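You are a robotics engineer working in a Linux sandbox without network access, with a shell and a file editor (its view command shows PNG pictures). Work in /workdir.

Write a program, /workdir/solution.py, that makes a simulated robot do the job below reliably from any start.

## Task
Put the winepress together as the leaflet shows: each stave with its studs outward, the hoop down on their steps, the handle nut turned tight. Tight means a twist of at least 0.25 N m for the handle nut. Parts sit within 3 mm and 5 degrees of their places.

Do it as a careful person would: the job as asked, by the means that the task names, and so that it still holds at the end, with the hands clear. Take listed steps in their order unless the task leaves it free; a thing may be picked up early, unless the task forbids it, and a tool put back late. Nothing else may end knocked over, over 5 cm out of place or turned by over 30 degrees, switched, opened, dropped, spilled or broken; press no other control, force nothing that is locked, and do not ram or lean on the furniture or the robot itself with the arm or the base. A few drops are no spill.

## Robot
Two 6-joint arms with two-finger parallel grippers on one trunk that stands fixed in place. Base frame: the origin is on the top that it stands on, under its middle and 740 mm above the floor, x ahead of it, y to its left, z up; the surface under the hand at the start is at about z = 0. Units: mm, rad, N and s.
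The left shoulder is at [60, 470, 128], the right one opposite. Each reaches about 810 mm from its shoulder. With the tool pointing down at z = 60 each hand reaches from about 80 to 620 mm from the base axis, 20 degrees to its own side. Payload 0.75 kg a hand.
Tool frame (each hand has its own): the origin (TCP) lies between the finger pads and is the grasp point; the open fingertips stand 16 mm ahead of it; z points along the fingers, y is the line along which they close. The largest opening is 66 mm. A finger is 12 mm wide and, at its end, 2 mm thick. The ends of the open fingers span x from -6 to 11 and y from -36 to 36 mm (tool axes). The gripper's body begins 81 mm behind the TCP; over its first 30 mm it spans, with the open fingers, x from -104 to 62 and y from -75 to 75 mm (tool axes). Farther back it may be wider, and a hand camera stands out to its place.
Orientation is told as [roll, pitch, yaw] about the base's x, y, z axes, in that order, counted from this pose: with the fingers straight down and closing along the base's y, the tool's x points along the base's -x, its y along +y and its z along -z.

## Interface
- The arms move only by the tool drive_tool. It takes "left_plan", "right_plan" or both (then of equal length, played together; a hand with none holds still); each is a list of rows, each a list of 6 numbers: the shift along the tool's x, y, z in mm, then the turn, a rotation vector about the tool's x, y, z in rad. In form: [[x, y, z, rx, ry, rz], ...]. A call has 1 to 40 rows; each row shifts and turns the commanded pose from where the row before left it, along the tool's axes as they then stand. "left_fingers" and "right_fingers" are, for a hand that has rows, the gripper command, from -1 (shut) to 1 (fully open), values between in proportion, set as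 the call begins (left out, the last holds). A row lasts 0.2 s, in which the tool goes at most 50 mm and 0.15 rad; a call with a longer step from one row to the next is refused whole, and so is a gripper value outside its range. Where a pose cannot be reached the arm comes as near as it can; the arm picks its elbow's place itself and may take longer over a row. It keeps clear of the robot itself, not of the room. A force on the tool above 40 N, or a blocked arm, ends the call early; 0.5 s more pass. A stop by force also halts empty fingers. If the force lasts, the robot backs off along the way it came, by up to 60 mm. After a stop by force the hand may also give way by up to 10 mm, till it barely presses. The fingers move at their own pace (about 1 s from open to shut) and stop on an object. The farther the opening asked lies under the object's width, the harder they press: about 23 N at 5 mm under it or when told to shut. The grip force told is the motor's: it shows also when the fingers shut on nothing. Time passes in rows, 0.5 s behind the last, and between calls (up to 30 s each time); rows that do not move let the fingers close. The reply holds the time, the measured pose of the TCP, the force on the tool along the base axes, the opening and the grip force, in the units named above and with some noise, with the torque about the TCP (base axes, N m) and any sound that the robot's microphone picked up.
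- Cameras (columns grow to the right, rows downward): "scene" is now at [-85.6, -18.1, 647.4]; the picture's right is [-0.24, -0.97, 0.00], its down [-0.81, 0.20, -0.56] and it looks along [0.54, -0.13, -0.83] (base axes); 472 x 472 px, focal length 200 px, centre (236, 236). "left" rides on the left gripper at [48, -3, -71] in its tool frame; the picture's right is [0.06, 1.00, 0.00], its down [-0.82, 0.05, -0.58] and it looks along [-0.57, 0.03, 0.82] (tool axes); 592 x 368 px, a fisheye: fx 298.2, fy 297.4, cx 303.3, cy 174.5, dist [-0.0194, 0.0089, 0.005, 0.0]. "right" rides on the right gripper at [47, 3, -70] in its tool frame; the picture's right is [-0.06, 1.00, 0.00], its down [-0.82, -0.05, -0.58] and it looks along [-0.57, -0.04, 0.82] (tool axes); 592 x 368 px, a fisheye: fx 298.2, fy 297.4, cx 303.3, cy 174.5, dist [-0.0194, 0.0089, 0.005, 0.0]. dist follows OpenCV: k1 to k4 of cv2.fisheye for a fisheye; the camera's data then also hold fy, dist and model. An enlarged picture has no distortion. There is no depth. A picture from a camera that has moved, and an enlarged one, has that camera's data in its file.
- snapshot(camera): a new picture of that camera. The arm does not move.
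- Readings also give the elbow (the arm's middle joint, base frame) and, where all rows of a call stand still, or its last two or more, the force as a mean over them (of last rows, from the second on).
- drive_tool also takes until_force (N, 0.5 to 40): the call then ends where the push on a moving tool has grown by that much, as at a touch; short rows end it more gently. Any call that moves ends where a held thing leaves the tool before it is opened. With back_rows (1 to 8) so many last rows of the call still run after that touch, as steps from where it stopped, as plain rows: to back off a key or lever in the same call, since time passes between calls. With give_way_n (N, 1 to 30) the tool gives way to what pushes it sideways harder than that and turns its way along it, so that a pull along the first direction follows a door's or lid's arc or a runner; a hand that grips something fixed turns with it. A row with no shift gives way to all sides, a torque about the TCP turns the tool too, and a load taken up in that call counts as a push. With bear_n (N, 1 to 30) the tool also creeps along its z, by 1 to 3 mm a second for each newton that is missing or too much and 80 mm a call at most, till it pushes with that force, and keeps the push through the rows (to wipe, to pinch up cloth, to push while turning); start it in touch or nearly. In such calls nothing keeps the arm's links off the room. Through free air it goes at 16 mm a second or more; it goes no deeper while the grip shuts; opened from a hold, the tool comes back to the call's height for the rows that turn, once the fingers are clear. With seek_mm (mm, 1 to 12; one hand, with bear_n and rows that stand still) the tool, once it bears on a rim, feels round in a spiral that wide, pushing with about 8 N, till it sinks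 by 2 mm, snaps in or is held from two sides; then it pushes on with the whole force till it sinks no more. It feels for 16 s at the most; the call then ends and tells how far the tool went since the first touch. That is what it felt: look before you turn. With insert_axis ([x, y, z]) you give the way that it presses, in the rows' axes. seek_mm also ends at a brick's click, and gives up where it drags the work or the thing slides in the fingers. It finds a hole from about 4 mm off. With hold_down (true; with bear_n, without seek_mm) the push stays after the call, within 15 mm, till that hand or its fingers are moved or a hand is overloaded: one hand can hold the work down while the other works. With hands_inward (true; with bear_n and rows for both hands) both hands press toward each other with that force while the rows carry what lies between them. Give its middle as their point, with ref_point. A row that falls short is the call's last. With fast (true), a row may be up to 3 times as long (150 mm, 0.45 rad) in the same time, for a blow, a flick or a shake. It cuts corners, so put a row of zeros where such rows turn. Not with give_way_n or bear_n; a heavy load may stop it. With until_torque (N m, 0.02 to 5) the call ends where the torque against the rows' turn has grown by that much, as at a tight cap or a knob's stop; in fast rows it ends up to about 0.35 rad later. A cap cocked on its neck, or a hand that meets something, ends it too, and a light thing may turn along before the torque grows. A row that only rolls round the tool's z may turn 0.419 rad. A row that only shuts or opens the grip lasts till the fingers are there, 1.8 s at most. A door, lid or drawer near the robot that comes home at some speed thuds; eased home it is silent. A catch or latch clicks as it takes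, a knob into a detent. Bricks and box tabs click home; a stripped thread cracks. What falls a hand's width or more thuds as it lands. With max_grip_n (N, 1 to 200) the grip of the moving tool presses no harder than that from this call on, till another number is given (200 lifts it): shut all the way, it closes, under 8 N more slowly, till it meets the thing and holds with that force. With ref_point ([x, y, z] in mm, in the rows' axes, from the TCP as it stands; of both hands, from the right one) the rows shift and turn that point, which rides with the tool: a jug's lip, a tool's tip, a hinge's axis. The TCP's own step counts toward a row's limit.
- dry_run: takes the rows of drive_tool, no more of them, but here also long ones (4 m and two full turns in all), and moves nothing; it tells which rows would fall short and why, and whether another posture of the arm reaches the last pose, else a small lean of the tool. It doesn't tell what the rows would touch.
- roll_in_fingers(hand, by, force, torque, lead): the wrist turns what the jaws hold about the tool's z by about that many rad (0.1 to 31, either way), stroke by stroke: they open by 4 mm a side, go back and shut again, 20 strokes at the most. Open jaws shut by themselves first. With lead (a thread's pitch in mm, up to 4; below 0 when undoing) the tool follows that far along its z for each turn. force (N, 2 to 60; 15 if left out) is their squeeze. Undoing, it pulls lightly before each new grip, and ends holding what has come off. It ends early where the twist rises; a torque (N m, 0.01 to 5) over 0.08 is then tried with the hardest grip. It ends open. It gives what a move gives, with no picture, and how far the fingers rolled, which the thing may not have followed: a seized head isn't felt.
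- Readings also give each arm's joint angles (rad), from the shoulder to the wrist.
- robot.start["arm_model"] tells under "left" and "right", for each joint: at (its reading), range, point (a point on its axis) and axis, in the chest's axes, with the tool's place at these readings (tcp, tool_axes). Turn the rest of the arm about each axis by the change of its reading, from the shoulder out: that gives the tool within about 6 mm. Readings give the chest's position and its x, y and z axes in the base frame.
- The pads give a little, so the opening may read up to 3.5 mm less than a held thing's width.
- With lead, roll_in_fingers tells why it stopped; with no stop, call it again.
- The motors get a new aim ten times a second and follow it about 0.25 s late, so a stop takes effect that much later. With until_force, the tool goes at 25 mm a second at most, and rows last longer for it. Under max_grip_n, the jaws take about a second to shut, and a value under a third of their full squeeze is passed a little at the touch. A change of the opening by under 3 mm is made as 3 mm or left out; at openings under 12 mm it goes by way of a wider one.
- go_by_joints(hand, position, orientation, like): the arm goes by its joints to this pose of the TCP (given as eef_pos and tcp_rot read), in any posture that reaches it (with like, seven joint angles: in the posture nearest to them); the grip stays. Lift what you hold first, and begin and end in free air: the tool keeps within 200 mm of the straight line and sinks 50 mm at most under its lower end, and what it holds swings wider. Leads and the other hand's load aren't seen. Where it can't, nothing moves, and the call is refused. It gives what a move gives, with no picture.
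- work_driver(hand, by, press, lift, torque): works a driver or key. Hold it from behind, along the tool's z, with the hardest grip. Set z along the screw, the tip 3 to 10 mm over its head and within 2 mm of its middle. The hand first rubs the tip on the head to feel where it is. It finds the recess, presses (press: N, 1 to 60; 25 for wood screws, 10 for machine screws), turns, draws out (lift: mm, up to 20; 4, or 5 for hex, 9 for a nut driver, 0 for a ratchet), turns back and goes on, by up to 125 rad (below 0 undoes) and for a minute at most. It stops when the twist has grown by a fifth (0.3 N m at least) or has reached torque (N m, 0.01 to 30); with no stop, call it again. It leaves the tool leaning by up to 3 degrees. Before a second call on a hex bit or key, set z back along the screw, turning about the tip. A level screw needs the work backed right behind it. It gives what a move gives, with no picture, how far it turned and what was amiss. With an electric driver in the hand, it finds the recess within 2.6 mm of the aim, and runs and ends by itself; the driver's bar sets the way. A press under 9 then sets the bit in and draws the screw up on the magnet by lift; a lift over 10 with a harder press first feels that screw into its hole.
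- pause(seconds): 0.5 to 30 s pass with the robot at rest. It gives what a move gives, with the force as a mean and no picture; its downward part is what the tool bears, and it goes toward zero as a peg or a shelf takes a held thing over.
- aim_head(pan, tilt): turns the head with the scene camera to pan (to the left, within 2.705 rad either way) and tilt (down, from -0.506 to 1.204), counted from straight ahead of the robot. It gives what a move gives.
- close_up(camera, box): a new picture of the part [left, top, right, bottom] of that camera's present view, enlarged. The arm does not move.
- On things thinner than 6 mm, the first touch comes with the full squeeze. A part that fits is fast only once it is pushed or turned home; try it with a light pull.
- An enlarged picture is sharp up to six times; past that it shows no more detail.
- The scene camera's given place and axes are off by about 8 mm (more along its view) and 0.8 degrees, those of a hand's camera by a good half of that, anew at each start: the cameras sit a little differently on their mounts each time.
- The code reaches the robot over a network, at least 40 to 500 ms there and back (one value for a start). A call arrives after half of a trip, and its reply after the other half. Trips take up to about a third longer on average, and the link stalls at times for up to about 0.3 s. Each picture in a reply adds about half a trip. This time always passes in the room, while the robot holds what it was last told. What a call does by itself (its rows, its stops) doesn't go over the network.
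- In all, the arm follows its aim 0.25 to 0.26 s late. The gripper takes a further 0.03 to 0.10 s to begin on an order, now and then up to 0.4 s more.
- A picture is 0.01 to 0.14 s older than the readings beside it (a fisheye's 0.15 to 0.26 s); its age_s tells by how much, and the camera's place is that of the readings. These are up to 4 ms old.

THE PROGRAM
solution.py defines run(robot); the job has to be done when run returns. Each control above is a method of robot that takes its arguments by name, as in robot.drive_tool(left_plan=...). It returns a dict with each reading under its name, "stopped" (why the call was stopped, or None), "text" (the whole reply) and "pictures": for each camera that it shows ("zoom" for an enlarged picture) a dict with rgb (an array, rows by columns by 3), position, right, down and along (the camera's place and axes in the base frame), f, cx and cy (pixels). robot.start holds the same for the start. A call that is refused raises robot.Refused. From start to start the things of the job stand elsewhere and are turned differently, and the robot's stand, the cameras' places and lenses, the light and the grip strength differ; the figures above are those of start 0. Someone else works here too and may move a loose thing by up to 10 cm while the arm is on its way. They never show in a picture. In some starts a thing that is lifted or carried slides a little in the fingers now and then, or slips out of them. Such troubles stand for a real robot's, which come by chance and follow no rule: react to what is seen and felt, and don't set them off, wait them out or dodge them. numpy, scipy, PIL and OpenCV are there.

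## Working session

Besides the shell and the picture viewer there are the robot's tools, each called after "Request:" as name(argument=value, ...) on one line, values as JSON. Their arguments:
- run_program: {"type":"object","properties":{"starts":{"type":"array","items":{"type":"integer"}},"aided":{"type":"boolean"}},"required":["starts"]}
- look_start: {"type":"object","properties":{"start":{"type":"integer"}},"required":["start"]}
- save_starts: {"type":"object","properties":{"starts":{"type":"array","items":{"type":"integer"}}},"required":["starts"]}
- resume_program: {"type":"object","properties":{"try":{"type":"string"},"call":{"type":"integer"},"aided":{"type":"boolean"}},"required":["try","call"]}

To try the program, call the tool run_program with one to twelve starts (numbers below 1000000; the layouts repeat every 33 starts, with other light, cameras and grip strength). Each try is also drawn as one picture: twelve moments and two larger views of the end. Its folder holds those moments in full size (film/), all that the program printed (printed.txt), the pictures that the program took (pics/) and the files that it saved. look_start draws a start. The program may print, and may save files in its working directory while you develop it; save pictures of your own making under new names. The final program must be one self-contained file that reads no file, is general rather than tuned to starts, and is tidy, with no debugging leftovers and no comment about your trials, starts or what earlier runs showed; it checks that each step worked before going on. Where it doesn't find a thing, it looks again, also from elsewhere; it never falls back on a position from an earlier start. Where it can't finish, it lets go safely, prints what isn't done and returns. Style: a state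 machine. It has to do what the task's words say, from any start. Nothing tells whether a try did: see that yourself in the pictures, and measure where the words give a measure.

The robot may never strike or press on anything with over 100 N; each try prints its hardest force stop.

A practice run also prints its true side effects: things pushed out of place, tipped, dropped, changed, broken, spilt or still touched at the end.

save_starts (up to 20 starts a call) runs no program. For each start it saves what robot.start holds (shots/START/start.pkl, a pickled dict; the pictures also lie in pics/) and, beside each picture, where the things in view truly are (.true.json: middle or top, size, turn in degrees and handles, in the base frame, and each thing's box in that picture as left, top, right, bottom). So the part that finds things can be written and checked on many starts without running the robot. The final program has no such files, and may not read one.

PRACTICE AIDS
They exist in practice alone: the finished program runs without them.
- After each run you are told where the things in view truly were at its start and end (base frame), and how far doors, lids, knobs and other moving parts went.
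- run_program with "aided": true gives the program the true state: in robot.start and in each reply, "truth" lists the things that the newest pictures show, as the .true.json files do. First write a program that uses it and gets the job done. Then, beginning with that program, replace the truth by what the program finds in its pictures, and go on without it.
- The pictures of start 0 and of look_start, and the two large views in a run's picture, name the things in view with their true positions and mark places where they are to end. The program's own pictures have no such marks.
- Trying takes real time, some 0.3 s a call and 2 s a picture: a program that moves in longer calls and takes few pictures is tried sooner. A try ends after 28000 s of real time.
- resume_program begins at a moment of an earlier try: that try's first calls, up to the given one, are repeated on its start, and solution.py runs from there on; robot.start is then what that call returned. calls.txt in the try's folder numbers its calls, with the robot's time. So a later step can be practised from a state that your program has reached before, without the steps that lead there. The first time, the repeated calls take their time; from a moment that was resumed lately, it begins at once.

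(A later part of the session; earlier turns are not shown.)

```bash
cd /workdir; cat src/55_room.py src/58_calibration.py
```

```text
# ---------------------------------------------------------------- the room as the robot knows it

HEAD_TILT = 0.95
SEEN = 0.62
SCENE_ERROR = (8.0, 8.0, 8.0, 0.014, 0.014, 0.014)
STOCK = {HOOP: 1, PLATE: 1, DISC: 1, SPACER: 2, WASHER: 1, NUT: 1, STAVE: 10}


class Room:
    """The robot, the pan with what is fitted to it, and what else stands on the table."""

    def __init__(self, robot):
        self.link = Link(robot)
        self.head, self.arms = Head(self.link), [Arm(self.link, "left"), Arm(self.link, "right")]
        self.robot_base = [Thing(CAMERA_POLE, np.eye(4))] + [arm.base for arm in self.arms]
        self.pan, self.leaflet, self.rack = None, None, None
        self.fitted, self.loose, self.racked = [], [], []

    def things(self, *without):
        known = self.robot_base + [self.pan, self.leaflet, self.rack] + self.fitted + self.loose
        return [thing for thing in known if thing is not None and thing not in without]

    def missing(self, kind):
        return STOCK[kind] - sum(part.kind is kind for part in self.fitted + self.loose)

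    def forget(self, part):
        self.loose, self.racked = ([other for other in parts if other is not part] for parts in (self.loose, self.racked))

    def group_of(self, part):
        """A part, and all that would move with it."""
        return [part] + [thing for thing in [self.rack] + self.racked if part in self.racked and thing is not part]

    def park(self, arm):
        if np.abs(arm.angles - arm.home).max() > 0.12:
            self.space(arm, arm.opening).go(arm.home)

    def other(self, arm):
        return self.arms[1 - self.arms.index(arm)]

    def space(self, arm, opening, load=None, without=(), margin=MARGIN):
        other = self.other(arm)
        return Space(arm, self.things(*without) + other.body(other.home), opening, load, margin)

    def scene_view(self, points, border):
        return self.head.look(points, border, [part for arm in self.arms for part in arm.body()])

    def overview(self):
        views = [self.scene_view([[240.0, y, 0.0]], 400.0) for y in (300.0, -300.0)]
        self.head.camera.table = table_colour(views, self.things())
        for view in views:
            view.table = self.head.camera.table
        return views

    def find_pan(self):
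        views = self.overview()
        for place in spot(views, PAN, self.robot_base):
            fit = fit_pan([self.scene_view([place + 90 * UP], 140.0)], place)
            if fit.support > 0.6:
                self.pan = Thing(PAN.shape, levelled(fit.pose), PAN)
                return self.align_head()
        raise Setback("the pan is not to be seen")

    def align_head(self):
        """Corrects the scene camera's pose by the pan's."""
        view = self.scene_view([self.pan.middle], 140.0)
        rough = best_fit([view], [[self.pan.at(shifted(self.pan.pose, [x, y, 0]))] for x in (-8, 8) for y in (-8, 8)],
                         (15.0, 15.0, 15.0, 0.02, 0.02, 0.03), 12.0, self.fitted)
        eye = view.camera[:3, 3]
        start = difference(rough.pose, self.pan.pose, apply(inverse(self.pan.pose), eye))
        fit = fit_things([view], [self.pan], SCENE_ERROR, 3.0, self.fitted, eye, start)
        if fit.support > 0.5:
            self.head.error = self.head.error @ inverse(view.camera) @ self.pan.pose @ inverse(fit.pose) @ view.camera

    def survey(self):
        """Looks for the leaflet, the rack and the loose parts with the scene camera."""
        views = self.overview()
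        self.find_rack(views)
        for part in [part for part in self.loose if part not in self.racked]:
            self.confirm(part)
        board = self.scene_view([[560.0, self.pan.pose[1, 3], 100.0]], 300.0)
        leaflet = find_leaflet(views + [board], self.things(self.leaflet))
        self.leaflet = self.leaflet if leaflet is None else Thing(LEAFLET.shape, leaflet, LEAFLET)
        for kind in STOCK:
            self.find_on_table(kind, views, self.scene_view)

    def rack_searches(self, views):
        """Views of where the rack may be, each with guesses at the rack and its staves."""
        if self.rack:
            group = [self.rack] + self.racked
            yield self.scene_view([self.rack.pose[:3, 3] + 55 * UP], 175.0), [group]
            view = self.scene_view([self.rack.pose[:3, 3] + 55 * UP], 280.0)
            yield view, [moved(group, frame) for frame in moved_rack_guesses(view, group)]
        else:
            group = [Thing(RACK.shape, np.eye(4), RACK)] + [Thing(STAVE.shape, slot, STAVE) for slot in SLOTS]
            for place in spot(views, RACK, self.things(), 2):
                view = self.scene_view([place + 55 * UP], 175.0)
                yield view, [moved(group, frame) for frame in rack_guesses(view, place)]

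    def find_rack(self, views):
        others = self.things(self.rack, *self.racked)
        for view, guesses in self.rack_searches(views):
            rough = best_fit([view], guesses, LEVEL, 14.0, others)
            fit, group = fit_facing([view], moved(guesses[0], rough.pose), LEVEL, others)
            note("rack", fit, fit.pose[:3, 3], fit.merit)
            if fit.support > 0.55:
                self.loose = [part for part in self.loose if part not in self.racked]
                self.rack, *self.racked = moved(group, levelled(fit.pose))
                self.loose += self.racked
                return

    def confirm(self, part):
        """Forgets a part unless it is still to be seen where it was, or is hidden there."""
        fit = fit_things([self.scene_view(part.points, 30.0)], [part], RESTING, 6.0, self.things(part))
        if fit.support > SEEN:
            part.pose = fit.pose
        elif fit.samples > 25:
            self.forget(part)

    def find_on_table(self, kind, views, look):
        """Looks for the missing parts of a kind, in the rack's empty slots and wherever the views show their colour."""
        if kind is STAVE and self.rack:
            slots = [self.rack.pose @ slot for slot in SLOTS]
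            empty = [slot for slot in slots if all(length(slot[:3, 3] - part.pose[:3, 3]) > 12 for part in self.loose)]
            self.find_among(kind, [[slot, slot @ standing([0, 0, 0], math.pi)] for slot in empty], RESTING, look)
        if self.missing(kind):
            self.find_among(kind, resting_guesses(views, kind, self.things(), self.missing(kind) + 4), RESTING, look)

    def find_among(self, kind, places, spread, look):
        """Takes a close look at some places, each a list of poses, until no part of a kind is missing."""
        for frames in places:
            if not self.missing(kind):
                return
            guesses = [[Thing(kind.shape, frame, kind)] for frame in frames]
            view = look([guess.middle for (guess,) in guesses], kind.shape.radius + 35.0)
            fit = best_fit([view], guesses, spread, 10.0, self.things())
            part = Thing(kind.shape, fit.pose, kind)
            note("find", fit, fit.pose[:3, 3], kind.name, round(fit.merit, 2))
            if fit.support > SEEN and fit.merit > 0.42 and all(length(part.middle - other.middle) > 10 for other in self.loose):
                self.loose.append(part)

    def search(self, kind, point, seat_guesses):
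        """Looks round a point with a hand's camera for the missing parts of a kind."""
        for arm in sorted(self.arms, key=lambda arm: length(arm.chain.shoulder - point)):
            space = self.space(arm, WIDEST, margin=25.0)
            corners = next(filter(None, (space.route(arm.angles, goal) for goal in vantages(space, point)[:3])), None)
            if corners:
                self.park(self.other(arm))
                arm.set_fingers(WIDEST)
                arm.travel(corners)
                self.find_among(kind, seat_guesses, ON_PRESS, arm.look)
                self.find_on_table(kind, [arm.look([point], 300.0)], arm.look)
                return


# ---------------------------------------------------------------- calibration

OFFSET_SPREAD = np.array([0.02, 0.02, 0.02, 0.06, 0.06, 0.06])
MOUNT_SPREAD = np.array([5.0, 5.0, 5.0, 0.008, 0.008, 0.008])
ARM_NOISE = np.diag([0.3, 0.3, 0.3, 0.001, 0.001, 0.001]) ** 2
PAN_VIEWS = 5


def whitening(covariance):
    return np.linalg.cholesky(np.linalg.inv(covariance)).T


class Calibration:
    """Finds the joints' offsets, the hand cameras' mounts and the pan's true place.

    The fingers in a hand camera's pictures give its mount, and the pan as seen from several sides gives the rest.
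    """

    def __init__(self, room):
        self.room, self.first_guess = room, room.pan.pose
        self.mounts = {arm: (arm.read_mount, np.diag(1 / MOUNT_SPREAD)) for arm in room.arms}
        self.sightings, self.x = [], np.zeros(27)

    def measure_mount(self, arm):
        sights = []
        for opening in (24.0, WIDEST):
            arm.set_fingers(opening)
            shape = fingers_shape(round(arm.opening, 1))
            view = arm.look(apply(arm.tool, [[4, -48, 15], [4, 48, 15], [-10, 0, -25]]), 12.0)
            arm.camera.table = view.table = np.median(view.rgb[:view.rgb.shape[0] // 2].reshape(-1, 3), 0)
            view.camera = arm.read_mount
            sights.append(Sight(view, shape, lambda x: nudged(np.eye(4), x, arm.read_mount[:3, 3])))
        starts = [np.r_[shift, 0, 0, 0] for shift in itertools.product((-9, 0, 9), range(-12, 13, 4), (-9, 0, 9))]
        rough = max((Fit(sights, MOUNT_SPREAD, 4.0, start) for start in starts), key=lambda fit: fit.merit)
        fit = Fit(sights, MOUNT_SPREAD, 1.2, rough.x)
        note("mount", fit, fit.x)
        if fit.support < 0.75:
            raise Setback(f"the {arm.name} camera does not show its fingers")
        arm.mount = inverse(fit.pose) @ arm.read_mount
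        self.mounts[arm] = (arm.mount, whitening(fit.covariance))

    def sight_pan(self, arm):
        pan, known = self.room.pan, any(sighting[0] is arm for sighting in self.sightings)
        view = arm.look([pan.middle], 120.0 if known else 160.0)
        places = [pan.pose[:3, 3]] + ([] if known else spot([view], PAN, [], 1))
        guesses = [[pan.at(standing(place, yaw_of(pan.pose) + turn))]
                   for place in places for turn in ((0.0,) if known else (-0.1, 0.0, 0.1))]
        spread = (30.0, 30.0, 30.0, 0.08, 0.08, 0.1)
        rough = best_fit([view], guesses, spread, 10.0 if known else 16.0, self.room.things(pan)).pose
        fit = fit_things([view], [pan.at(rough)], spread, 3.0, self.room.things(pan))
        note("pan", fit, difference(fit.pose, pan.pose, PAN.shape.middle))
        if fit.support > 0.65 and turn_of(fit.pose, pan.pose) < 0.27:
            self.add(arm, view, fit)

    def add(self, arm, view, fit):
        read = arm.chain.solve(view.camera @ inverse(arm.mount)) - arm.offsets
        self.sightings.append((arm, read, inverse(view.camera) @ fit.pose, whitening(fit.covariance + ARM_NOISE)))
        self.x = least_squares(self.misfit, self.x, loss="soft_l1", x_scale="jac").x
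        self.room.pan.pose, models = self.model(self.x)
        for each, (offsets, mount, _) in models.items():
            each.offsets, each.mount = offsets, mount

    def model(self, x):
        pan = nudged(self.first_guess, np.r_[x[:2], 0, 0, 0, x[2]])
        return pan, {arm: (own[:6], nudged(self.mounts[arm][0], own[6:]), own[6:])
                     for arm, own in zip(self.room.arms, x[3:].reshape(2, 12))}

    def misfit(self, x):
        pan, models = self.model(x)
        errors = [x[:3] / [15.0, 15.0, 0.03]]
        for arm, (offsets, _, change) in models.items():
            errors += [offsets / OFFSET_SPREAD, self.mounts[arm][1] @ change]
        for arm, read, seen, weight in self.sightings:
            offsets, mount, _ = models[arm]
            errors.append(weight @ difference(arm.chain.forward(read + offsets) @ mount @ seen, pan, PAN.shape.middle))
        return np.concatenate(errors)

    def calibrate(self, arm):
        self.measure_mount(arm)
        visited = []
        for _ in range(2 * PAN_VIEWS):
            count = sum(sighting[0] is arm for sighting in self.sightings)
            if count == PAN_VIEWS:
                return
            space = self.room.space(arm, WIDEST, margin=25.0 if count else 60.0)
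            postures = vantages(space, self.room.pan.middle)
            if not postures:
                break
            goal = max(postures, key=lambda angles: min((length((angles - other) * LEVERS) for other in visited), default=0))
            visited.append(goal)
            corners = space.route(arm.angles, goal)
            if corners is not None:
                arm.travel(corners)
                self.sight_pan(arm)
        raise Setback(f"the {arm.name} camera does not find the pan")
```

```bash
cd /workdir; cat src/60_holds.py
```

```text
# ---------------------------------------------------------------- choosing how to move a part

STANDOFF = 45.0
WORK_GAP = 3.0
HANDING_OVER = 25.0
FALLEN = 50 * DEGREE
LEANS = (0, 15, -15, 25, -25, 35, -35, 45)


class Hold:
    """A way to hold a part: its pose in the tool's frame, its width between the fingers, and their opening.

    The point is where the fingertips reach down to on the upright part, and the tool faces and leans so many degrees.
    """

    def __init__(self, point, yaw, lean, width, spare):
        axes = leaning(yaw * DEGREE, lean * DEGREE)
        self.pose = inverse(pose(point + 5.0 * abs(math.sin(lean * DEGREE)) * UP - axes @ FINGERTIP, axes))
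        self.width, self.opening, self.cost = width, min(width + spare, WIDEST), (lean / 12) ** 2

    def tool_for(self, frame):
        return frame @ inverse(self.pose)


def holds_at(point, yaws, width, spare, leans=LEANS):
    return [Hold(point, yaw, lean, width, spare) for yaw in yaws for lean in leans]


def against_hoop(yaw, lean):
    """The pose in which the shut fingers just touch the hoop from outside."""
    radius = 90.0
    for _ in range(5):
        hold = Hold((radius, 0, 5), yaw, lean, 0.0, 0.0)
        radius -= Thing(fingers_shape(0), np.eye(4)).gap(Thing(HOOP.shape, hold.pose), 30.0)
    return hold


HOLDS = {DISC: holds_at((0, 0, 7), [0], 28.0, 24.0), PLATE: holds_at((0, 0, 19), [0], 44.0, 22.0),
         SPACER: holds_at((0, 0, 9), [0], 50.0, 16.0), WASHER: holds_at((0, 0, 3.2), [0], 38.0, 20.0),
         HOOP: holds_at((68.7, 0, 8), [90, -90], 4.6, 12.0), NUT: holds_at((0, 0, 26), [0, 180], 14.0, 20.0),
         STAVE: holds_at((-2.5, 0, 93.2), [90, -90], 7.0, 14.0)}
RIGHTING_HOLDS = {STAVE: holds_at((0, 0, 66), [0, 180], 28.0, 20.0, (-45, -55, -65)),
                  SPACER: holds_at((0, 0, 10), [0], 50.0, 16.0, (-45, -55, 45))}
HOOP_NUDGES = [against_hoop(yaw, lean) for yaw in (90, -90) for lean in LEANS]


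def turned_every_way(frame):
    return [frame @ standing([0, 0, 0], yaw * DEGREE) for yaw in range(0, 360, 12)]


class Place:
    """Where a part is taken or left.

    It has the poses that will do, the depth by which the part there sits in its socket or on the spindle, the most
    that the part may slide down by itself where the hand cannot follow it all the way, and the turn it is to be given.
    """

    def __init__(self, frames, depth=0.0, most_slide=0.0, turn=0.0):
        self.frames, self.depth, self.most_slide, self.turn = frames, depth, most_slide, turn
        self.stroke = max(depth + 18.0, 38.0)


class Stop:
    """An arm's stop at a place: the part's pose, and how far it slides down after the fingers let go."""

    def __init__(self, arm, hold, place, frame, slide, cost):
        self.arm, self.hold, self.place, self.frame, self.slide, self.cost = arm, hold, place, frame, slide, cost

    def posture(self, height):
        return self.arm.posture(self.hold.tool_for(raised(self.frame, height)))


def backed_off(tool, distance=STANDOFF):
    return tool @ pose([0, 0, -distance])


def strain(arm, angles):
    """How awkward a posture is: stretched out, with the wrist nearly straight or much twisted, or cramped."""
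    bend = angles[2] - arm.chain.crook
    gap = Thing(PALM, arm.chain.forward(angles)).gap(arm.base, 45.0) if bend > 2.1 else 45.0
    return (6 * max(1.0 - bend, 0)) ** 2 + (5 * max(0.9 - angles[4], 0)) ** 2 + (angles[3] / 0.6) ** 2 \
        + (angles[5] / 1.6) ** 2 + ((45.0 - gap) / 5) ** 2


def best_stop(space, hold, place):
    """The easiest stop with a hold at a place, or None if the arm cannot work there."""
    arm, candidates = space.arm, []
    for frame in place.frames:
        tools = [hold.tool_for(raised(frame, place.stroke)), hold.tool_for(frame), backed_off(hold.tool_for(frame))]
        tools += [backed_off(hold.tool_for(screwed(frame, place.turn)))] if place.turn else []
        postures = [arm.reach(tool) for tool in tools]
        if all(angles is not None and abs(angles[5] - postures[0][5]) < math.pi for angles in postures):
            cramped = arm.reach(hold.tool_for(raised(frame, place.stroke + 40))) is None
            candidates.append((max(strain(arm, angles) for angles in postures) + 6 * cramped, frame, postures[0]))
    for cost, frame, above in sorted(candidates, key=lambda candidate: candidate[0]):
        for slide in np.arange(0.0, place.most_slide + 1, 4.0):
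            tool = hold.tool_for(raised(frame, slide))
            postures = (arm.reach(tool), arm.reach(backed_off(tool, STANDOFF / 2)), arm.reach(backed_off(tool)), above)
            if all(angles is not None and (space.room(angles) > [WORK_GAP, 1.5]).all() for angles in postures):
                return Stop(arm, hold, place, frame, slide, cost + hold.cost / 2 + slide / 6)
    return None


class Mover:
    """Chooses the arm and the hold for moving a part, by way of a rest on the table if no hold serves both ends."""

    def __init__(self, room, part):
        self.room, self.part, self.spaces = room, part, {}

    def ways(self, holds):
        return list(itertools.product(self.room.arms, holds))

    def at_rest(self, frame, depth=0.0):
        frames = [frame]
        if self.part.kind is SPACER and tilt_of(frame) > FALLEN:
            frames.append(frame @ pose(SPACER.height * UP, about_y(math.pi)))
        if self.part.kind.round:
            frames = [turned for frame in frames for turned in turned_every_way(frame)]
        return Place(frames, depth)

    def stops(self, place, ways):
        found = {}
        for arm, hold in ways:
            if (arm, hold.opening) not in self.spaces:
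                self.spaces[arm, hold.opening] = self.room.space(arm, hold.opening, without=[self.part])
            found[arm, hold] = best_stop(self.spaces[arm, hold.opening], hold, place)
        return {way: stop for way, stop in found.items() if stop}

    @staticmethod
    def pairs(first, second, extra=0.0):
        return [(first[way].cost + second[way].cost + extra, first[way], second[way]) for way in first if way in second]

    def rests(self, arms):
        """Free places on the table, those first that are roomy and within easy reach of some arms."""
        things, spots = self.room.things(self.part), []
        for x, y in itertools.product(range(75, 480, 35), range(-350, 351, 35)):
            there = self.part.at(standing([x, y, 0]))
            gap = min(there.gap(thing, 90.0) for thing in things)
            far = max(length(arm.chain.shoulder[:2] - [x, y]) for arm in arms)
            if gap > 25:
                spots.append((0.1 * math.hypot(x - 200, y) + (max(far - 500, 0) / 10) ** 2 - gap, [x, y, 0.0]))
        yaws = (0.0,) if self.part.kind.round else np.arange(0, 2 * math.pi / self.part.kind.turns_alike, math.pi / 4)
        return [self.at_rest(standing(spot, yaw)) for _, spot in sorted(spots)[:6] for yaw in yaws]

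    def choices(self, target):
        """The costs, and the stops at which to take the part and to leave it."""
        kind, frame = self.part.kind, self.part.pose
        aside, rise = length(frame[:2, 3] - target.frames[0][:2, 3]), frame[2, 3] - target.frames[0][2, 3]
        holds = RIGHTING_HOLDS.get(kind, []) if tilt_of(frame) > FALLEN else HOLDS[kind]
        taking = self.stops(self.at_rest(frame, max(target.depth - rise, 0) if aside < 15 else 0.0), self.ways(holds))
        leaving = self.stops(target, self.ways(HOLDS[kind]))
        found = self.pairs(taking, leaving)
        if taking and leaving and all(cost > HANDING_OVER for cost, _, _ in found):
            for rest in self.rests([min(stops.values(), key=lambda stop: stop.cost).arm for stops in (taking, leaving)]):
                resting = self.stops(rest, taking.keys() | leaving.keys())
                onward = [cost for cost, _, _ in self.pairs(resting, leaving)]
                found += self.pairs(taking, resting, min(onward) + HANDING_OVER) if onward else []
        return found
```

```bash
cd /workdir; cat src/65_errand.py src/70_nut.py
```

```text
# ---------------------------------------------------------------- moving a part

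AT_REST = (10.0, 10.0, 3.0, 0.005, 0.005, 0.12)
NEARLY_THERE = (1.5, 1.5, 1.5, 0.004, 0.004, 0.006)
HELD_FAST = (1.0, 1.0, 1.0, 0.03, 0.008, 0.03)
IN_HAND = (5.0, 1.0, 5.0, 0.08, 0.15, 0.04)
SLIDES = [(x, 0, z, 0, turn, 0) for x, z in ((0, 0), (0, 5), (0, 10), (5, 0), (-5, 0)) for turn in (0, -0.1, 0.1)]
IN_PLACE = (1.0, 1.0, 1.0, 0.01, 0.01, 0.02)
LET_GO = (3.0, 3.0, 5.0, 0.05, 0.05, 0.05)
MISSES = [(0, 0, z, 0, 0, 0) for z in (5, 10, 15)] + [(x, y, 0, 0, 0, 0) for x in (-2, 2) for y in (-2, 2)]
PROBES = [np.zeros(3)] * 2 + [(0.8 + 0.25 * k) * heading(2.4 * k) for k in range(8)]
PUSH = 1.5


def check_rest(room, arm, part):
    """Finds how a part that was just let go has come to rest."""
    views = [arm.look(part.points, 15.0), room.scene_view(part.points, 20.0)]
    fit = surest_fit(sights_of(views, [part], room.things(part), part.pose[:3, 3]), IN_PLACE, LET_GO, MISSES)
    note("check", fit, fit.x)
    if fit.support < 0.5:
        raise Setback(f"the {part.kind.name} is not where it was left")
    part.pose = fit.pose


class Errand:
    """One part's way, in one hand, from where it rests to another place.

    The load is the part in the tool's frame while it is held, and the goal is where the arm finds that it has to go.
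    """

    def __init__(self, room, part, take, leave):
        self.room, self.part, self.take, self.leave = room, part, take, leave
        self.arm, self.hold, self.name = take.arm, take.hold, part.kind.name
        self.load, self.goal = None, leave.frame

    @property
    def held(self):
        return self.load.at(self.arm.tool @ self.load.pose)

    def tool_for(self, frame):
        return frame @ inverse(self.load.pose)

    def height_over(self, frame):
        return self.held.pose[2, 3] - frame[2, 3]

    def is_feasible(self):
        """Whether there is a clear way for the part, and the robot will let the hand take it."""
        arm, take, leave = self.arm, self.take, self.leave
        space = self.room.space(arm, self.hold.width, self.part.at(self.hold.pose), [self.part])
        if space.route(take.posture(take.place.stroke), leave.posture(leave.place.stroke)) is None:
            return False
        self.room.park(self.room.other(arm))
        nearer = shifted(self.hold.tool_for(take.frame), 5.0 * unit(arm.base.middle - self.part.middle))
        corners = self.room.space(arm, self.hold.opening).route(arm.angles, arm.posture(backed_off(nearer)))
        return corners is not None and arm.is_allowed(corners + [arm.posture(nearer), take.posture(take.place.stroke)])

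    def approach(self):
        """Brings the open fingers over the part, and finds it anew with the hand's camera."""
        arm, part = self.arm, self.part
        part.pose = self.take.frame
        arm.set_fingers(self.hold.opening)
        self.room.space(arm, self.hold.opening).go(arm.posture(backed_off(self.hold.tool_for(part.pose))))
        for _ in range(3):
            expected = part.pose
            self.sight_part()
            if turn_of(part.pose, expected) > 0.6:
                raise Setback(f"the {self.name} is another way round")
            arm.glide(backed_off(self.hold.tool_for(part.pose)))
            if length(part.pose[:3, 3] - expected[:3, 3]) < 10:
                return
        raise Setback(f"the {self.name} does not stay put")

    def sight_part(self):
        part, group = self.part, self.room.group_of(self.part)
        others, view = self.room.things(*group), self.arm.look(part.points, 40.0)
        guesses = [moved(group, shifted(part.pose, [x, y, 0])) for x in (-9, 0, 9) for y in (-9, 0, 9)]
        found = moved(group, best_fit([view], guesses, AT_REST, 10.0, others).pose)
        if part.kind is STAVE:
            _, found = fit_facing([view], found, AT_REST, others)
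        fit = fit_things([view], found[:1], NEARLY_THERE, 3.0, others + found[1:])
        note("seen", fit, difference(fit.pose, part.pose, part.shape.middle), round(fit.merit, 2))
        if fit.support < 0.5:
            raise Setback(f"the {self.name} is not where it was")
        for thing, place in zip(group[1:], found[1:]):
            thing.pose = levelled(place.pose, thing.pose[2, 3])
        part.pose = fit.pose

    def grasp(self):
        arm, tool = self.arm, self.hold.tool_for(self.part.pose)
        arm.glide(backed_off(tool, 7.0))
        arm.settle(tool, tolerance=1.3, tries=3)
        width = arm.set_fingers(0.0)
        note("grasp", None, difference(arm.tool, tool, FINGERTIP), width)
        if not -4.5 < width - self.hold.width < 2.0:
            raise Setback(f"the fingers did not close on the {self.name}")
        self.load = self.part.at(inverse(arm.tool) @ self.part.pose)
        self.load.pose[1, 3] = self.hold.pose[1, 3]
        self.room.forget(self.part)
        arm.glide(raised(arm.tool, self.take.place.stroke), 10.0)

    def holds_on(self):
        return self.load is not None and self.arm.opening > max(self.hold.width - 4.5, 1.5)

    def examine(self, drift=None):
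        """Finds how the part sits in the fingers.

        Near the press the scene camera helps. The drift is how far the arm finds the press from where that camera
        does, with its spread; the spread left after the pictures of the part is taken up in the goal.
        """
        if not self.holds_on():
            raise Setback(f"the {self.name} has slipped out of the fingers")
        room, guess = self.room, self.load.pose
        near, tool = self.arm.look(self.held.points, 15.0), self.arm.tool
        sights = [Sight(near, self.part.shape, lambda x: tool @ nudged(guess, x, FINGERTIP), room.things() + near.robot_parts)]
        shift, spread = drift or (np.zeros(3), np.full(3, 0.01))
        if drift:
            far = room.scene_view(self.held.points, 15.0)
            sights.append(Sight(far, self.part.shape, lambda x: shifted(sights[0].placing(x), -shift - x[6:]),
                                room.things() + far.robot_parts))
        fit = surest_fit(sights, np.r_[HELD_FAST, spread], np.r_[IN_HAND, spread], [slide + (0, 0, 0) for slide in SLIDES])
        note("held", fit, fit.x[:6], fit.x[6:], [len(sight.hits) for sight in sights])
        if fit.support < 0.45:
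            raise Setback(f"the {self.name} is not to be seen in the hand")
        self.load.pose, self.goal = inverse(tool) @ fit.pose, shifted(self.leave.frame, shift + fit.x[6:])

    def carry(self):
        self.examine()
        above = self.tool_for(raised(self.leave.frame, self.leave.place.stroke))
        self.room.space(self.arm, self.hold.width, self.load).go(self.arm.posture(above))

    def sight_drift(self):
        """How far from its known place the hand's camera finds the part's seat, and how sure that is."""
        point = self.leave.frame[:3, 3]
        if self.part.kind is STAVE:
            view = self.arm.look([point], 60.0)
            fit = fit_things([view], [self.room.pan], NEARLY_THERE, 3.0, self.room.fitted + [self.held], point)
            note("goal", fit, fit.x)
            if fit.support > 0.6:
                return fit.x[:3], np.sqrt(np.diag(fit.covariance)[:3]) + 0.2
        return np.zeros(3), np.full(3, 1.0)

    def push_down(self, frame, start, end, pace):
        tools = [self.tool_for(raised(frame, height)) for height in (start, end)]
        note("hover", None, difference(inverse(frame) @ self.held.pose, np.eye(4)))
        self.arm.follow(self.arm.line(*tools, pace), touching=True)
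        note("push", None, difference(inverse(frame) @ self.held.pose, np.eye(4)), round(end, 1), self.arm.reading("contact_force"))
        return self.height_over(frame)

    def lower(self):
        """Takes the part straight down to its place. Where it stands on an edge instead, it tries a little aside."""
        depth, end = self.leave.place.depth, self.leave.slide - (0.0 if self.leave.slide else PUSH)
        entry = max(depth - 8.0, end)
        for aside in PROBES:
            self.examine(self.sight_drift() if depth else None)
            frame = shifted(self.goal, aside)
            self.arm.glide(self.tool_for(raised(frame, depth + 11.0)), 8.0)
            self.arm.glide(self.tool_for(raised(frame, depth + 5.0)), 3.0)
            height = self.push_down(frame, depth + 4.0, entry, 2.0)
            if height < depth - 3.0 and entry > end:
                height = self.push_down(frame, entry, end, 8.0)
            if height < self.leave.slide + 3.0 and self.holds_on():
                self.goal = frame
                return
            self.arm.glide(self.tool_for(raised(frame, depth + 14.0)), 8.0, touching=True)
        raise Setback(f"the {self.name} does not go in")

    def thread(self):
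        """Turns the nut on to its thread under a light push, and tries it with a light pull."""
        arm, turn = self.arm, self.leave.place.turn
        frames = [raised(screwed(self.goal, part * turn), -PUSH) for part in eased(turn / 0.1)]
        arm.follow([arm.posture(self.tool_for(frame)) for frame in frames], touching=True)
        tool = arm.tool
        arm.glide(raised(tool, 7.0), 3.0, touching=True)
        note("pull", None, difference(arm.tool, tool, FINGERTIP), self.height_over(self.goal), arm.reading("contact_force"))
        if arm.tool[2, 3] - tool[2, 3] > 4.0:
            raise Setback("the handle nut has not taken the thread")
        arm.glide(tool, 3.0, touching=True)

    def release(self):
        self.part.pose = screwed(self.leave.frame, self.leave.place.turn)
        self.room.loose.append(self.part)
        self.let_go()

    def let_go(self):
        """Opens the fingers and draws them back."""
        arm, self.load = self.arm, None
        arm.set_fingers(max(self.hold.opening, arm.opening))
        arm.glide(backed_off(arm.tool), touching=True)

    def draw_out(self):
        """Lifts the part straight up, clear of any socket or spindle."""
        rise = self.leave.place.stroke - self.height_over(self.leave.frame)
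        self.arm.glide(raised(self.arm.tool, float(np.clip(rise, 10.0, self.leave.place.stroke))), 8.0, touching=True)

    def turn_aside(self):
        """Makes for a free spot on the table instead."""
        mover = Mover(self.room, self.part)
        stops = [stop for rest in mover.rests([self.arm]) for stop in mover.stops(rest, [(self.arm, self.hold)]).values()]
        self.leave = min(stops, key=lambda stop: stop.cost, default=self.leave)


def nudge_hoop(room, hoop, seat):
    """Pushes the hoop, which has some play on the staves, to the middle of its seat with the shut fingers."""
    outward = bearing_of(hoop.pose[:3, 3] - seat[:3, 3])
    mover = Mover(room, hoop)
    place = Place([standing(seat[:3, 3], outward + turn) for turn in (-0.2, 0.0, 0.2)])
    for stop in sorted(mover.stops(place, mover.ways(HOOP_NUDGES)).values(), key=lambda stop: stop.cost)[:1]:
        arm, tool = stop.arm, stop.hold.tool_for(stop.frame)
        beside = shifted(tool, 8.0 * stop.frame[:3, 0])
        room.park(room.other(arm))
        arm.set_fingers(0.0)
        room.space(arm, 0.0).go(arm.posture(backed_off(beside, 30.0)))
        arm.glide(beside, 8.0)
        arm.glide(shifted(tool, 4.0 * stop.frame[:3, 0]), 2.0)
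        arm.glide(tool, 1.0, touching=True)
        note("nudge", None, difference(arm.tool, tool, FINGERTIP), round(outward, 2), stop.cost)
        arm.glide(beside, 4.0, touching=True)
        arm.glide(backed_off(beside, 30.0), touching=True)
        check_rest(room, arm, hoop)


# ---------------------------------------------------------------- tightening the nut

FORK_OPENING, FORK_PLAY = 54.0, 1.0
HANDLE_LEVEL = 30.0
ON_SPINDLE = (0.5, 0.5, 3.0, 0.005, 0.005, 1.0)
ROLL_LIMIT = 2.6
TWIST = 0.55
MOST_STROKES = 22


class Fork:
    """Screws the nut down. The open fingers straddle its handle, and the wrist rolls it on by half turns.

    The fingers come from straight above, or lean from the shoulder's side as little as the arm's reach allows.
    """

    def __init__(self, room, nut, level):
        self.room, self.nut, self.level = room, nut, level
        self.arm = min(room.arms, key=lambda arm: length(arm.chain.shoulder - nut.middle))
        self.strokes, self.friction = 0, 0.0
        for self.lean in np.arange(0.0, 0.45, 0.04):
            angles = self.arm.chain.solve(self.tool(0.0, lifted=True))
            if angles is not None and angles[2] - self.arm.chain.crook > 0.5:
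                break

    @property
    def height(self):
        return self.nut.pose[2, 3] - self.level

    @property
    def twist(self):
        return float(self.arm.reading("wrist_torque") @ -self.arm.tool[:3, 2]) - self.friction

    def tool(self, yaw, lifted):
        """The tool's pose with the fingers to either side of a handle at this yaw, or just clear above it."""
        middle = self.nut.pose[:3, 3] + HANDLE_LEVEL * UP
        along = leaning(bearing_of(middle - self.arm.chain.shoulder), self.lean)[:, 2]
        across = unit(np.cross(along, heading(yaw)))
        depth = -17.0 - 28.0 * math.tan(self.lean) if lifted else 7.0 + 20.0 * math.tan(self.lean)
        return pose(middle + (depth - FINGERTIP[2]) * along, np.c_[np.cross(across, along), across, along])

    def sight(self):
        """Finds how high the nut is and how its handle stands."""
        nut = self.nut
        views = [self.arm.look(nut.points, 15.0), self.room.scene_view(nut.points, 20.0)]
        starts = [(0, 0, z, 0, 0, yaw) for z in (-2, 2) for yaw in np.arange(-1.5, 1.6, 0.3)]
        sights = sights_of(views, [nut], self.room.things(nut), nut.pose[:3, 3])
        fit = surest_fit(sights, ON_SPINDLE, ON_SPINDLE, starts)
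        note("nut", fit, fit.x, self.height + fit.x[2])
        if fit.support < 0.5:
            raise Setback("the handle nut is not to be seen on the spindle")
        nut.pose = standing(np.r_[self.room.pan.pose[:2, 3], fit.pose[2, 3]], yaw_of(fit.pose))

    def wound_back(self, lifted):
        """The joint angles that put the fork over the handle, with the wrist rolled back."""
        postures = [self.arm.posture(self.tool(yaw_of(self.nut.pose) + turn, lifted)) for turn in (0, math.pi)]
        return min(postures, key=lambda angles: abs(angles[5] + ROLL_LIMIT / 2))

    def hover(self):
        arm, angles = self.arm, self.wound_back(lifted=True)
        if abs(arm.opening - FORK_OPENING) > 3:
            arm.set_fingers(FORK_OPENING)
        if length(arm.tool[:3, 3] - arm.chain.forward(angles)[:3, 3]) > 10:
            self.room.park(self.room.other(arm))
            self.room.space(arm, FORK_OPENING).go(angles)
        elif abs(arm.angles[5] - angles[5]) > 0.1:
            arm.travel([angles])

    def roll(self, end, step, **options):
        angles = self.arm.angles
        rolls = np.linspace(angles[5], end, 2 + int(abs(end - angles[5]) / step))[1:]
        return self.arm.follow([np.r_[angles[:5], roll] for roll in rolls], touching=True, **options)

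    def stroke(self):
        """Turns the nut on as far as the wrist goes, and tells whether it came to a stop on the way."""
        arm, self.strokes = self.arm, self.strokes + 1
        self.hover()
        if self.strokes % 4 == 1:
            self.sight()
            self.hover()
        arm.glide(arm.chain.forward(self.wound_back(lifted=False)), 10.0)
        start = arm.angles[5]
        self.roll(start + FORK_PLAY / 2, 0.14)
        self.friction += self.twist
        stopped = self.roll(ROLL_LIMIT, 0.14 if self.height > 2 * PITCH else 0.1, until_torque=0.25)
        self.nut.pose = screwed(self.nut.pose, max(arm.angles[5] - start - FORK_PLAY, 0.0))
        note("stroke", None, None, round(self.lean, 2), round(self.height, 1), round(self.friction, 2), round(self.twist, 2), stopped)
        return stopped is not None

    def pull_tight(self):
        """Rolls on in small steps, and tells whether the twist has reached its mark twice running."""
        arm, start, reached = self.arm, self.arm.angles[5], 0
        for _ in range(20):
            if reached == 2 or arm.angles[5] > ROLL_LIMIT + 0.25:
                break
            arm.drive([arm.command @ standing([0, 0, 0], 0.03)] * 3)
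            reached = reached + 1 if self.twist > TWIST else 0
            note("twist", None, None, round(arm.angles[5] - start, 3), round(self.twist, 2))
        self.nut.pose = screwed(self.nut.pose, arm.angles[5] - start)
        return reached == 2

    def withdraw(self):
        """Eases the fingers off the handle and lifts them clear."""
        arm = self.arm
        self.roll(arm.angles[5] - FORK_PLAY / 2, 0.14)
        arm.glide(pose(self.tool(0.0, lifted=True)[:3, 3], arm.tool[:3, :3]), 10.0, touching=True)
```

```bash
cd /workdir; cat src/80_job.py dev/dbg.py
```

```text
# ---------------------------------------------------------------- the job

MOST_ATTEMPTS = 14
STARTING_TURN = 1.0
HOOP_PLAY = 1.7


class Seat:
    """Where a part belongs, in the pan's frame, and the height of what it has to be lowered into or over."""

    def __init__(self, kind, frame, top, most_slide=0.0, turn=0.0):
        self.kind, self.frame, self.depth, self.most_slide, self.turn = kind, frame, top - frame[2, 3], most_slide, turn

    def place(self, pan):
        frame = pan.pose @ self.frame
        return Place([frame] if self.kind is STAVE else turned_every_way(frame), self.depth, self.most_slide, self.turn)

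    def guesses(self, pan):
        """The poses in which a part may sit here, or be stuck on its way down."""
        yaws = np.arange(0.0, math.pi, 0.35) if self.kind is NUT else (0.0, math.pi)[:1 + (self.kind is STAVE)]
        return [pan.pose @ self.frame @ standing(rise * UP, yaw) for rise in np.arange(0.0, self.depth, 10.0) for yaw in yaws]

    def misfit(self, part, pan):
        """How far a part is beside this seat, over it and turned from it."""
        frame = inverse(pan.pose @ self.frame) @ part.pose
        return length(frame[:2, 3]), frame[2, 3], turn_of(frame, np.eye(4)) if self.kind is STAVE else tilt_of(frame)

    def is_filled_by(self, part, pan):
        aside, above, turn = self.misfit(part, pan)
        return aside < 5.0 and -5.0 < above < 3.0 and turn < 4 * DEGREE


def leaflet_order():
    stack = (DISC, PLATE, SPACER, SPACER, WASHER)
    levels = FLOOR + np.cumsum([0.0] + [kind.height for kind in stack])
    on_spindle = [Seat(kind, pose(level * UP), SPINDLE_TOP, 52.0) for kind, level in zip(stack, levels)]
    staves = [Seat(STAVE, SOCKETS[index], SOCKET_TOP) for index in (4, 5, 3, 6, 2, 7, 1, 8, 0, 9)]
    hoop = Seat(HOOP, pose((FLOOR + STAVE_STEP) * UP), FLOOR + STAVE_LENGTH, 20.0)
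    nut = Seat(NUT, pose((levels[-1] + THREAD_START) * UP), SPINDLE_TOP, turn=STARTING_TURN)
    return on_spindle[:4] + staves + [hoop] + on_spindle[4:] + [nut]


class State(Enum):
    WAKE = auto()
    CALIBRATE = auto()
    SURVEY = auto()
    SEARCH = auto()
    CHOOSE = auto()
    APPROACH = auto()
    GRASP = auto()
    CARRY = auto()
    LOWER = auto()
    THREAD = auto()
    RELEASE = auto()
    CHECK = auto()
    CENTRE = auto()
    TURN = auto()
    TIGHTEN = auto()
    RECOVER = auto()
    FINISH = auto()
    DONE = auto()


class Job:
    """The state machine. Each state has a method of its name that returns the next state.

    Seats holds what is still to be fitted, in order. Errands and setbacks are counted for the seat in hand.
    """

    def __init__(self, robot):
        self.room, self.state, self.seats = Room(robot), State.WAKE, leaflet_order()
        self.troubles = (Setback, robot.Refused)
        self.errand, self.fork, self.calibrated, self.tight = None, None, False, False
        self.errands, self.setbacks, self.nudges = [], 0, 0

    def step(self):
        try:
            self.state = getattr(self, self.state.name.lower())()
        except self.troubles as trouble:
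            print(f"{self.state.name.lower()}: {trouble}")
            self.setbacks += 1
            self.state = State.RECOVER if self.setbacks + len(self.errands) < MOST_ATTEMPTS else State.FINISH

    def wake(self):
        for arm in self.room.arms:
            arm.travel([arm.home])
        self.room.head.aim(0.2 * math.sin(2.0 * self.setbacks), HEAD_TILT)
        self.room.find_pan()
        self.room.survey()
        return State.CALIBRATE

    def calibrate(self):
        calibration = Calibration(self.room)
        for arm in self.room.arms:
            calibration.calibrate(arm)
            self.room.park(arm)
        self.room.align_head()
        self.calibrated = True
        return State.SURVEY

    def survey(self):
        room = self.room
        if self.seats and self.errands:
            room.find_among(self.seats[0].kind, [self.seats[0].guesses(room.pan)], ON_PRESS, room.scene_view)
        room.survey()
        return State.SEARCH if self.seats and room.missing(self.seats[0].kind) else State.CHOOSE

    def search(self):
        """Looks with the hands' cameras at the seat, behind the press and the rack, and then all over the table."""
        room, seat = self.room, self.seats[0]
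        room.search(seat.kind, (room.pan.pose @ seat.frame)[:3, 3], [seat.guesses(room.pan)])
        behind = [(thing.middle + 140.0 * unit(thing.middle - room.head.eye[:3, 3])) * [1, 1, 0]
                  for thing in (room.pan, room.rack) if thing]
        for point in behind + [np.array([x, y, 0.0]) for y in (450, 150, -150, -450) for x in (220, 520)]:
            if room.missing(seat.kind):
                room.search(seat.kind, point, [])
        return State.CHOOSE

    def choose(self):
        if not self.seats:
            return State.TURN
        room, seat = self.room, self.seats[0]
        parts = [part for part in room.loose if part.kind is seat.kind]
        for part in parts:
            if seat.is_filled_by(part, room.pan):
                return self.accept(part)
        if not parts:
            raise Setback(f"no {seat.kind.name} is in sight")
        if self.setbacks + len(self.errands) >= MOST_ATTEMPTS:
            return State.FINISH
        self.errand = self.plan([part for part in parts if part not in room.racked] or parts, seat.place(room.pan))
        self.errands.append(self.errand)
        note("plan", None, None, describe(self))
        return State.APPROACH

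    def plan(self, parts, target):
        """The easiest errand for one of some parts. A hold that was tried before for this seat counts as harder."""
        parts = sorted(parts, key=lambda part: -length(part.middle - self.room.arms[1].chain.shoulder))
        tried = Counter((errand.arm, errand.hold) for errand in self.errands)
        plans = [(cost + 8.0 * rank + 10.0 * tried[take.arm, take.hold], Errand(self.room, part, take, leave))
                 for rank, part in enumerate(dict.fromkeys((parts[0], parts[-1])))
                 for cost, take, leave in Mover(self.room, part).choices(target)]
        for _, errand in sorted(plans, key=lambda plan: plan[0])[:16]:
            if errand.is_feasible():
                return errand
        raise Setback(f"no arm can take the {parts[0].kind.name} to its place")

    def accept(self, part):
        """Counts a part as fitted and goes on to the next seat, once the hoop is centred."""
        room, seat = self.room, self.seats[0]
        if seat.kind is HOOP and seat.misfit(part, room.pan)[0] > HOOP_PLAY and self.nudges < 3:
            return State.CENTRE
        room.forget(part)
        room.fitted.append(part)
        if seat.kind is NUT:
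            self.fork = Fork(room, part, seat.frame[2, 3] - THREAD_START)
        self.seats, self.errands, self.setbacks = self.seats[1:], [], 0
        return State.CHOOSE

    def approach(self):
        self.errand.approach()
        return State.GRASP

    def grasp(self):
        self.errand.grasp()
        return State.CARRY

    def carry(self):
        self.errand.carry()
        return State.LOWER

    def lower(self):
        self.errand.lower()
        return State.THREAD if self.errand.leave.place.turn else State.RELEASE

    def thread(self):
        self.errand.thread()
        return State.RELEASE

    def release(self):
        self.errand.release()
        return State.CHECK

    def check(self):
        errand = self.errand
        check_rest(self.room, errand.arm, errand.part)
        if errand.leave.place.depth and not self.seats[0].is_filled_by(errand.part, self.room.pan):
            raise Setback(f"the {errand.name} does not sit right")
        self.errand = None
        return State.CHOOSE

    def centre(self):
        self.nudges += 1
        hoop = next(part for part in self.room.loose if part.kind is HOOP)
        nudge_hoop(self.room, hoop, self.room.pan.pose @ self.seats[0].frame)
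        return State.CHOOSE

    def turn(self):
        if self.fork.strokes == MOST_STROKES:
            return State.FINISH
        if self.fork.stroke():
            return State.TIGHTEN
        self.fork.withdraw()
        return State.TURN

    def tighten(self):
        reached = self.fork.pull_tight()
        self.fork.withdraw()
        self.fork.sight()
        self.tight = reached and self.fork.height < 2.0
        return State.FINISH if self.tight else State.TURN

    def recover(self):
        """Tries again with a part that is still held, or clears the hands away and takes stock."""
        errand = self.errand
        if errand and errand.holds_on() and self.setbacks < MOST_ATTEMPTS // 2:
            if self.setbacks % 2 == 0:
                errand.turn_aside()
            errand.draw_out()
            return State.CARRY
        if errand:
            self.errand = None
            self.room.forget(errand.part)
            errand.let_go()
        for arm in self.room.arms:
            self.room.park(arm)
        return State.SURVEY if self.calibrated else State.WAKE

    def finish(self):
        """Sets down what is still held, takes the hands away, and tells what is not done."""
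        errand, steps = self.errand, []
        if errand and errand.holds_on():
            steps += [errand.draw_out, errand.turn_aside, errand.carry, errand.lower]
        steps += [errand.let_go] if errand else []
        for step in steps + [partial(self.room.park, arm) for arm in self.room.arms]:
            try:
                step()
            except self.troubles as trouble:
                print(f"finish: {trouble}")
        undone = [f"{count} x {name} not fitted" for name, count in Counter(seat.kind.name for seat in self.seats).items()]
        undone += [] if self.tight else ["the handle nut not tight"]
        print("Not done: " + ", ".join(undone) if undone else "The winepress is together and its nut is tight.")
        return State.DONE


def run(robot):
    job = Job(robot)
    while job.state is not State.DONE:
        job.step()


import pickle,time,os,glob,traceback,io
from PIL import Image
np.set_printoptions(precision=1,suppress=True,linewidth=170)
CALLS=[0]; LOG=[]
def drawfit(view,fits,scale=1.0):
    im=cv2.resize(np.clip(view.rgb,0,255).astype(np.uint8),None,fx=scale,fy=scale,interpolation=cv2.INTER_CUBIC)
    for f in fits:
      for s in f.sights:
        if s.view is not view or not len(s.points): continue
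        u=(view.pixels_of(apply(s.placing(f.x),s.points))+0.5)*scale-0.5
        for p,h in zip(u,s.hits): cv2.circle(im,(int(round(p[0]*8)),int(round(p[1]*8))),8,(0,255,0) if h>0.4 else (0,120,255),-1,cv2.LINE_AA,3)
    return im
def log(*a):
    with open('log.txt','a') as f: print(CALLS[0],*a,file=f)
def note(tag,fit,d=None,*more):
    if not LOG: return
    if fit is not None:
        for k,v in enumerate({id(s.view):s.view for s in fit.sights}.values()):
            n=f'n{CALLS[0]:04d}_{tag}'
            while os.path.exists(n+'.jpg'): n+='+'
            Image.fromarray(drawfit(v,[fit])).save(n+'.jpg',quality=90)
    log(' ',tag,'' if fit is None else f'{fit.support:.2f}/{fit.samples}','' if d is None else np.array(d)*([1,1,1,57.3,57.3,57.3] if len(d)==6 else 1),*more)
def describe(job):
    e=job.errand; h=e.hold.pose
    return f"{e.name} {e.arm.name} {e.part.pose[:3,3].round()} cost {e.take.cost:.0f}/{e.leave.cost:.0f} slide {e.leave.slide:.0f} lean {np.degrees(np.arctan2(-h[0,2],-h[2,2])):.0f} "+("" if e.leave.place.depth else f"-> {e.leave.frame[:3,3]}")
class Counting:
    def __init__(s,robot): s.r=robot; s.start=robot.start; s.Refused=robot.Refused
    def __getattr__(s,n):
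        f=getattr(s.r,n)
        def g(**k):
            r=f(**k)
            CALLS[0]+=1
            with open('replies.pkl','ab') as o: pickle.dump((CALLS[0],n,k,{**r,'pictures':{c:{a:b for a,b in p.items() if a!='rgb'} for c,p in r.get('pictures',{}).items() if c=='zoom'}}),o)
            if r.get('stopped') or 'out of reach' in r.get('text','') or 'fall short' in r.get('text','') or 'sound' in r.get('text','').lower() or 'heard' in r.get('text','').lower(): log('  TEXT',n,r.get('stopped'),' | '.join(l for l in r['text'].split('\n') if not l.startswith(('left_','right_','chest','head pan','clock')))[:400])
            return r
        return g
def registry(robot):
    R={id(robot):'ROBOT',id(robot.Refused):'robot.Refused'}
    for n,v in list(globals().items()):
        if isinstance(v,(Kind,Shape)) or isinstance(v,type) and v.__module__==Kind.__module__: R[id(v)]=n
        if isinstance(v,Kind): R[id(v.shape)]=n+'.shape'
    N={id(v):n for n,v in globals().items() if isinstance(v,Kind)}
    for n,H in (('HOLDS',HOLDS),('RIGHTING_HOLDS',RIGHTING_HOLDS)):
        for k,hs in H.items():
            for i,h in enumerate(hs): R[id(h)]=f'{n}[{N[id(k)]}][{i}]'
    for m in State: R[id(m)]='State.'+m.name
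    return R
def dump(job,name):
    R=registry(job.room.link.robot)
    class P(pickle.Pickler):
        def persistent_id(s,o):
            if isinstance(o,np.ndarray) and o.size>100000: return f'np.zeros({o.shape},np.uint8)'
            return R.get(id(o))
    with open(name,'wb') as f: P(f).dump(job)
def restore(robot,name):
    class U(pickle.Unpickler):
        def persistent_load(s,p): return robot if p=='ROBOT' else eval(p,globals(),{'robot':robot})
    return U(open(name,'rb')).load()
def begin(robot):
    robot=Counting(robot); LOG.append(1); os.makedirs('ck',exist_ok=True)
    if robot.start['clock']>0:
        name=open('/workdir/tmp/resume').read().strip(); CALLS[0]=int(os.path.basename(name)[:4]); job=restore(robot,name)
        PATCH(job); return job
    return Job(robot)
PATCH=lambda job: None
UNTIL=lambda job: False
def drive_job(job):
    while job.state is not State.DONE and not UNTIL(job):
        dump(job,f'ck/{CALLS[0]:04d}_{job.state.name}.pkl'); t=time.process_time(); st=job.state; n=job.setbacks
        job.step(); log(st.name,f"{job.room.link.readings['clock']:.0f}s cpu {time.process_time()-t:.1f}",'SETBACK' if job.setbacks>n else '')
    dump(job,f'ck/{CALLS[0]:04d}_{job.state.name}.pkl'); print('seats left',len(job.seats),'calls',CALLS[0])
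def run(robot):
    drive_job(begin(robot))
```

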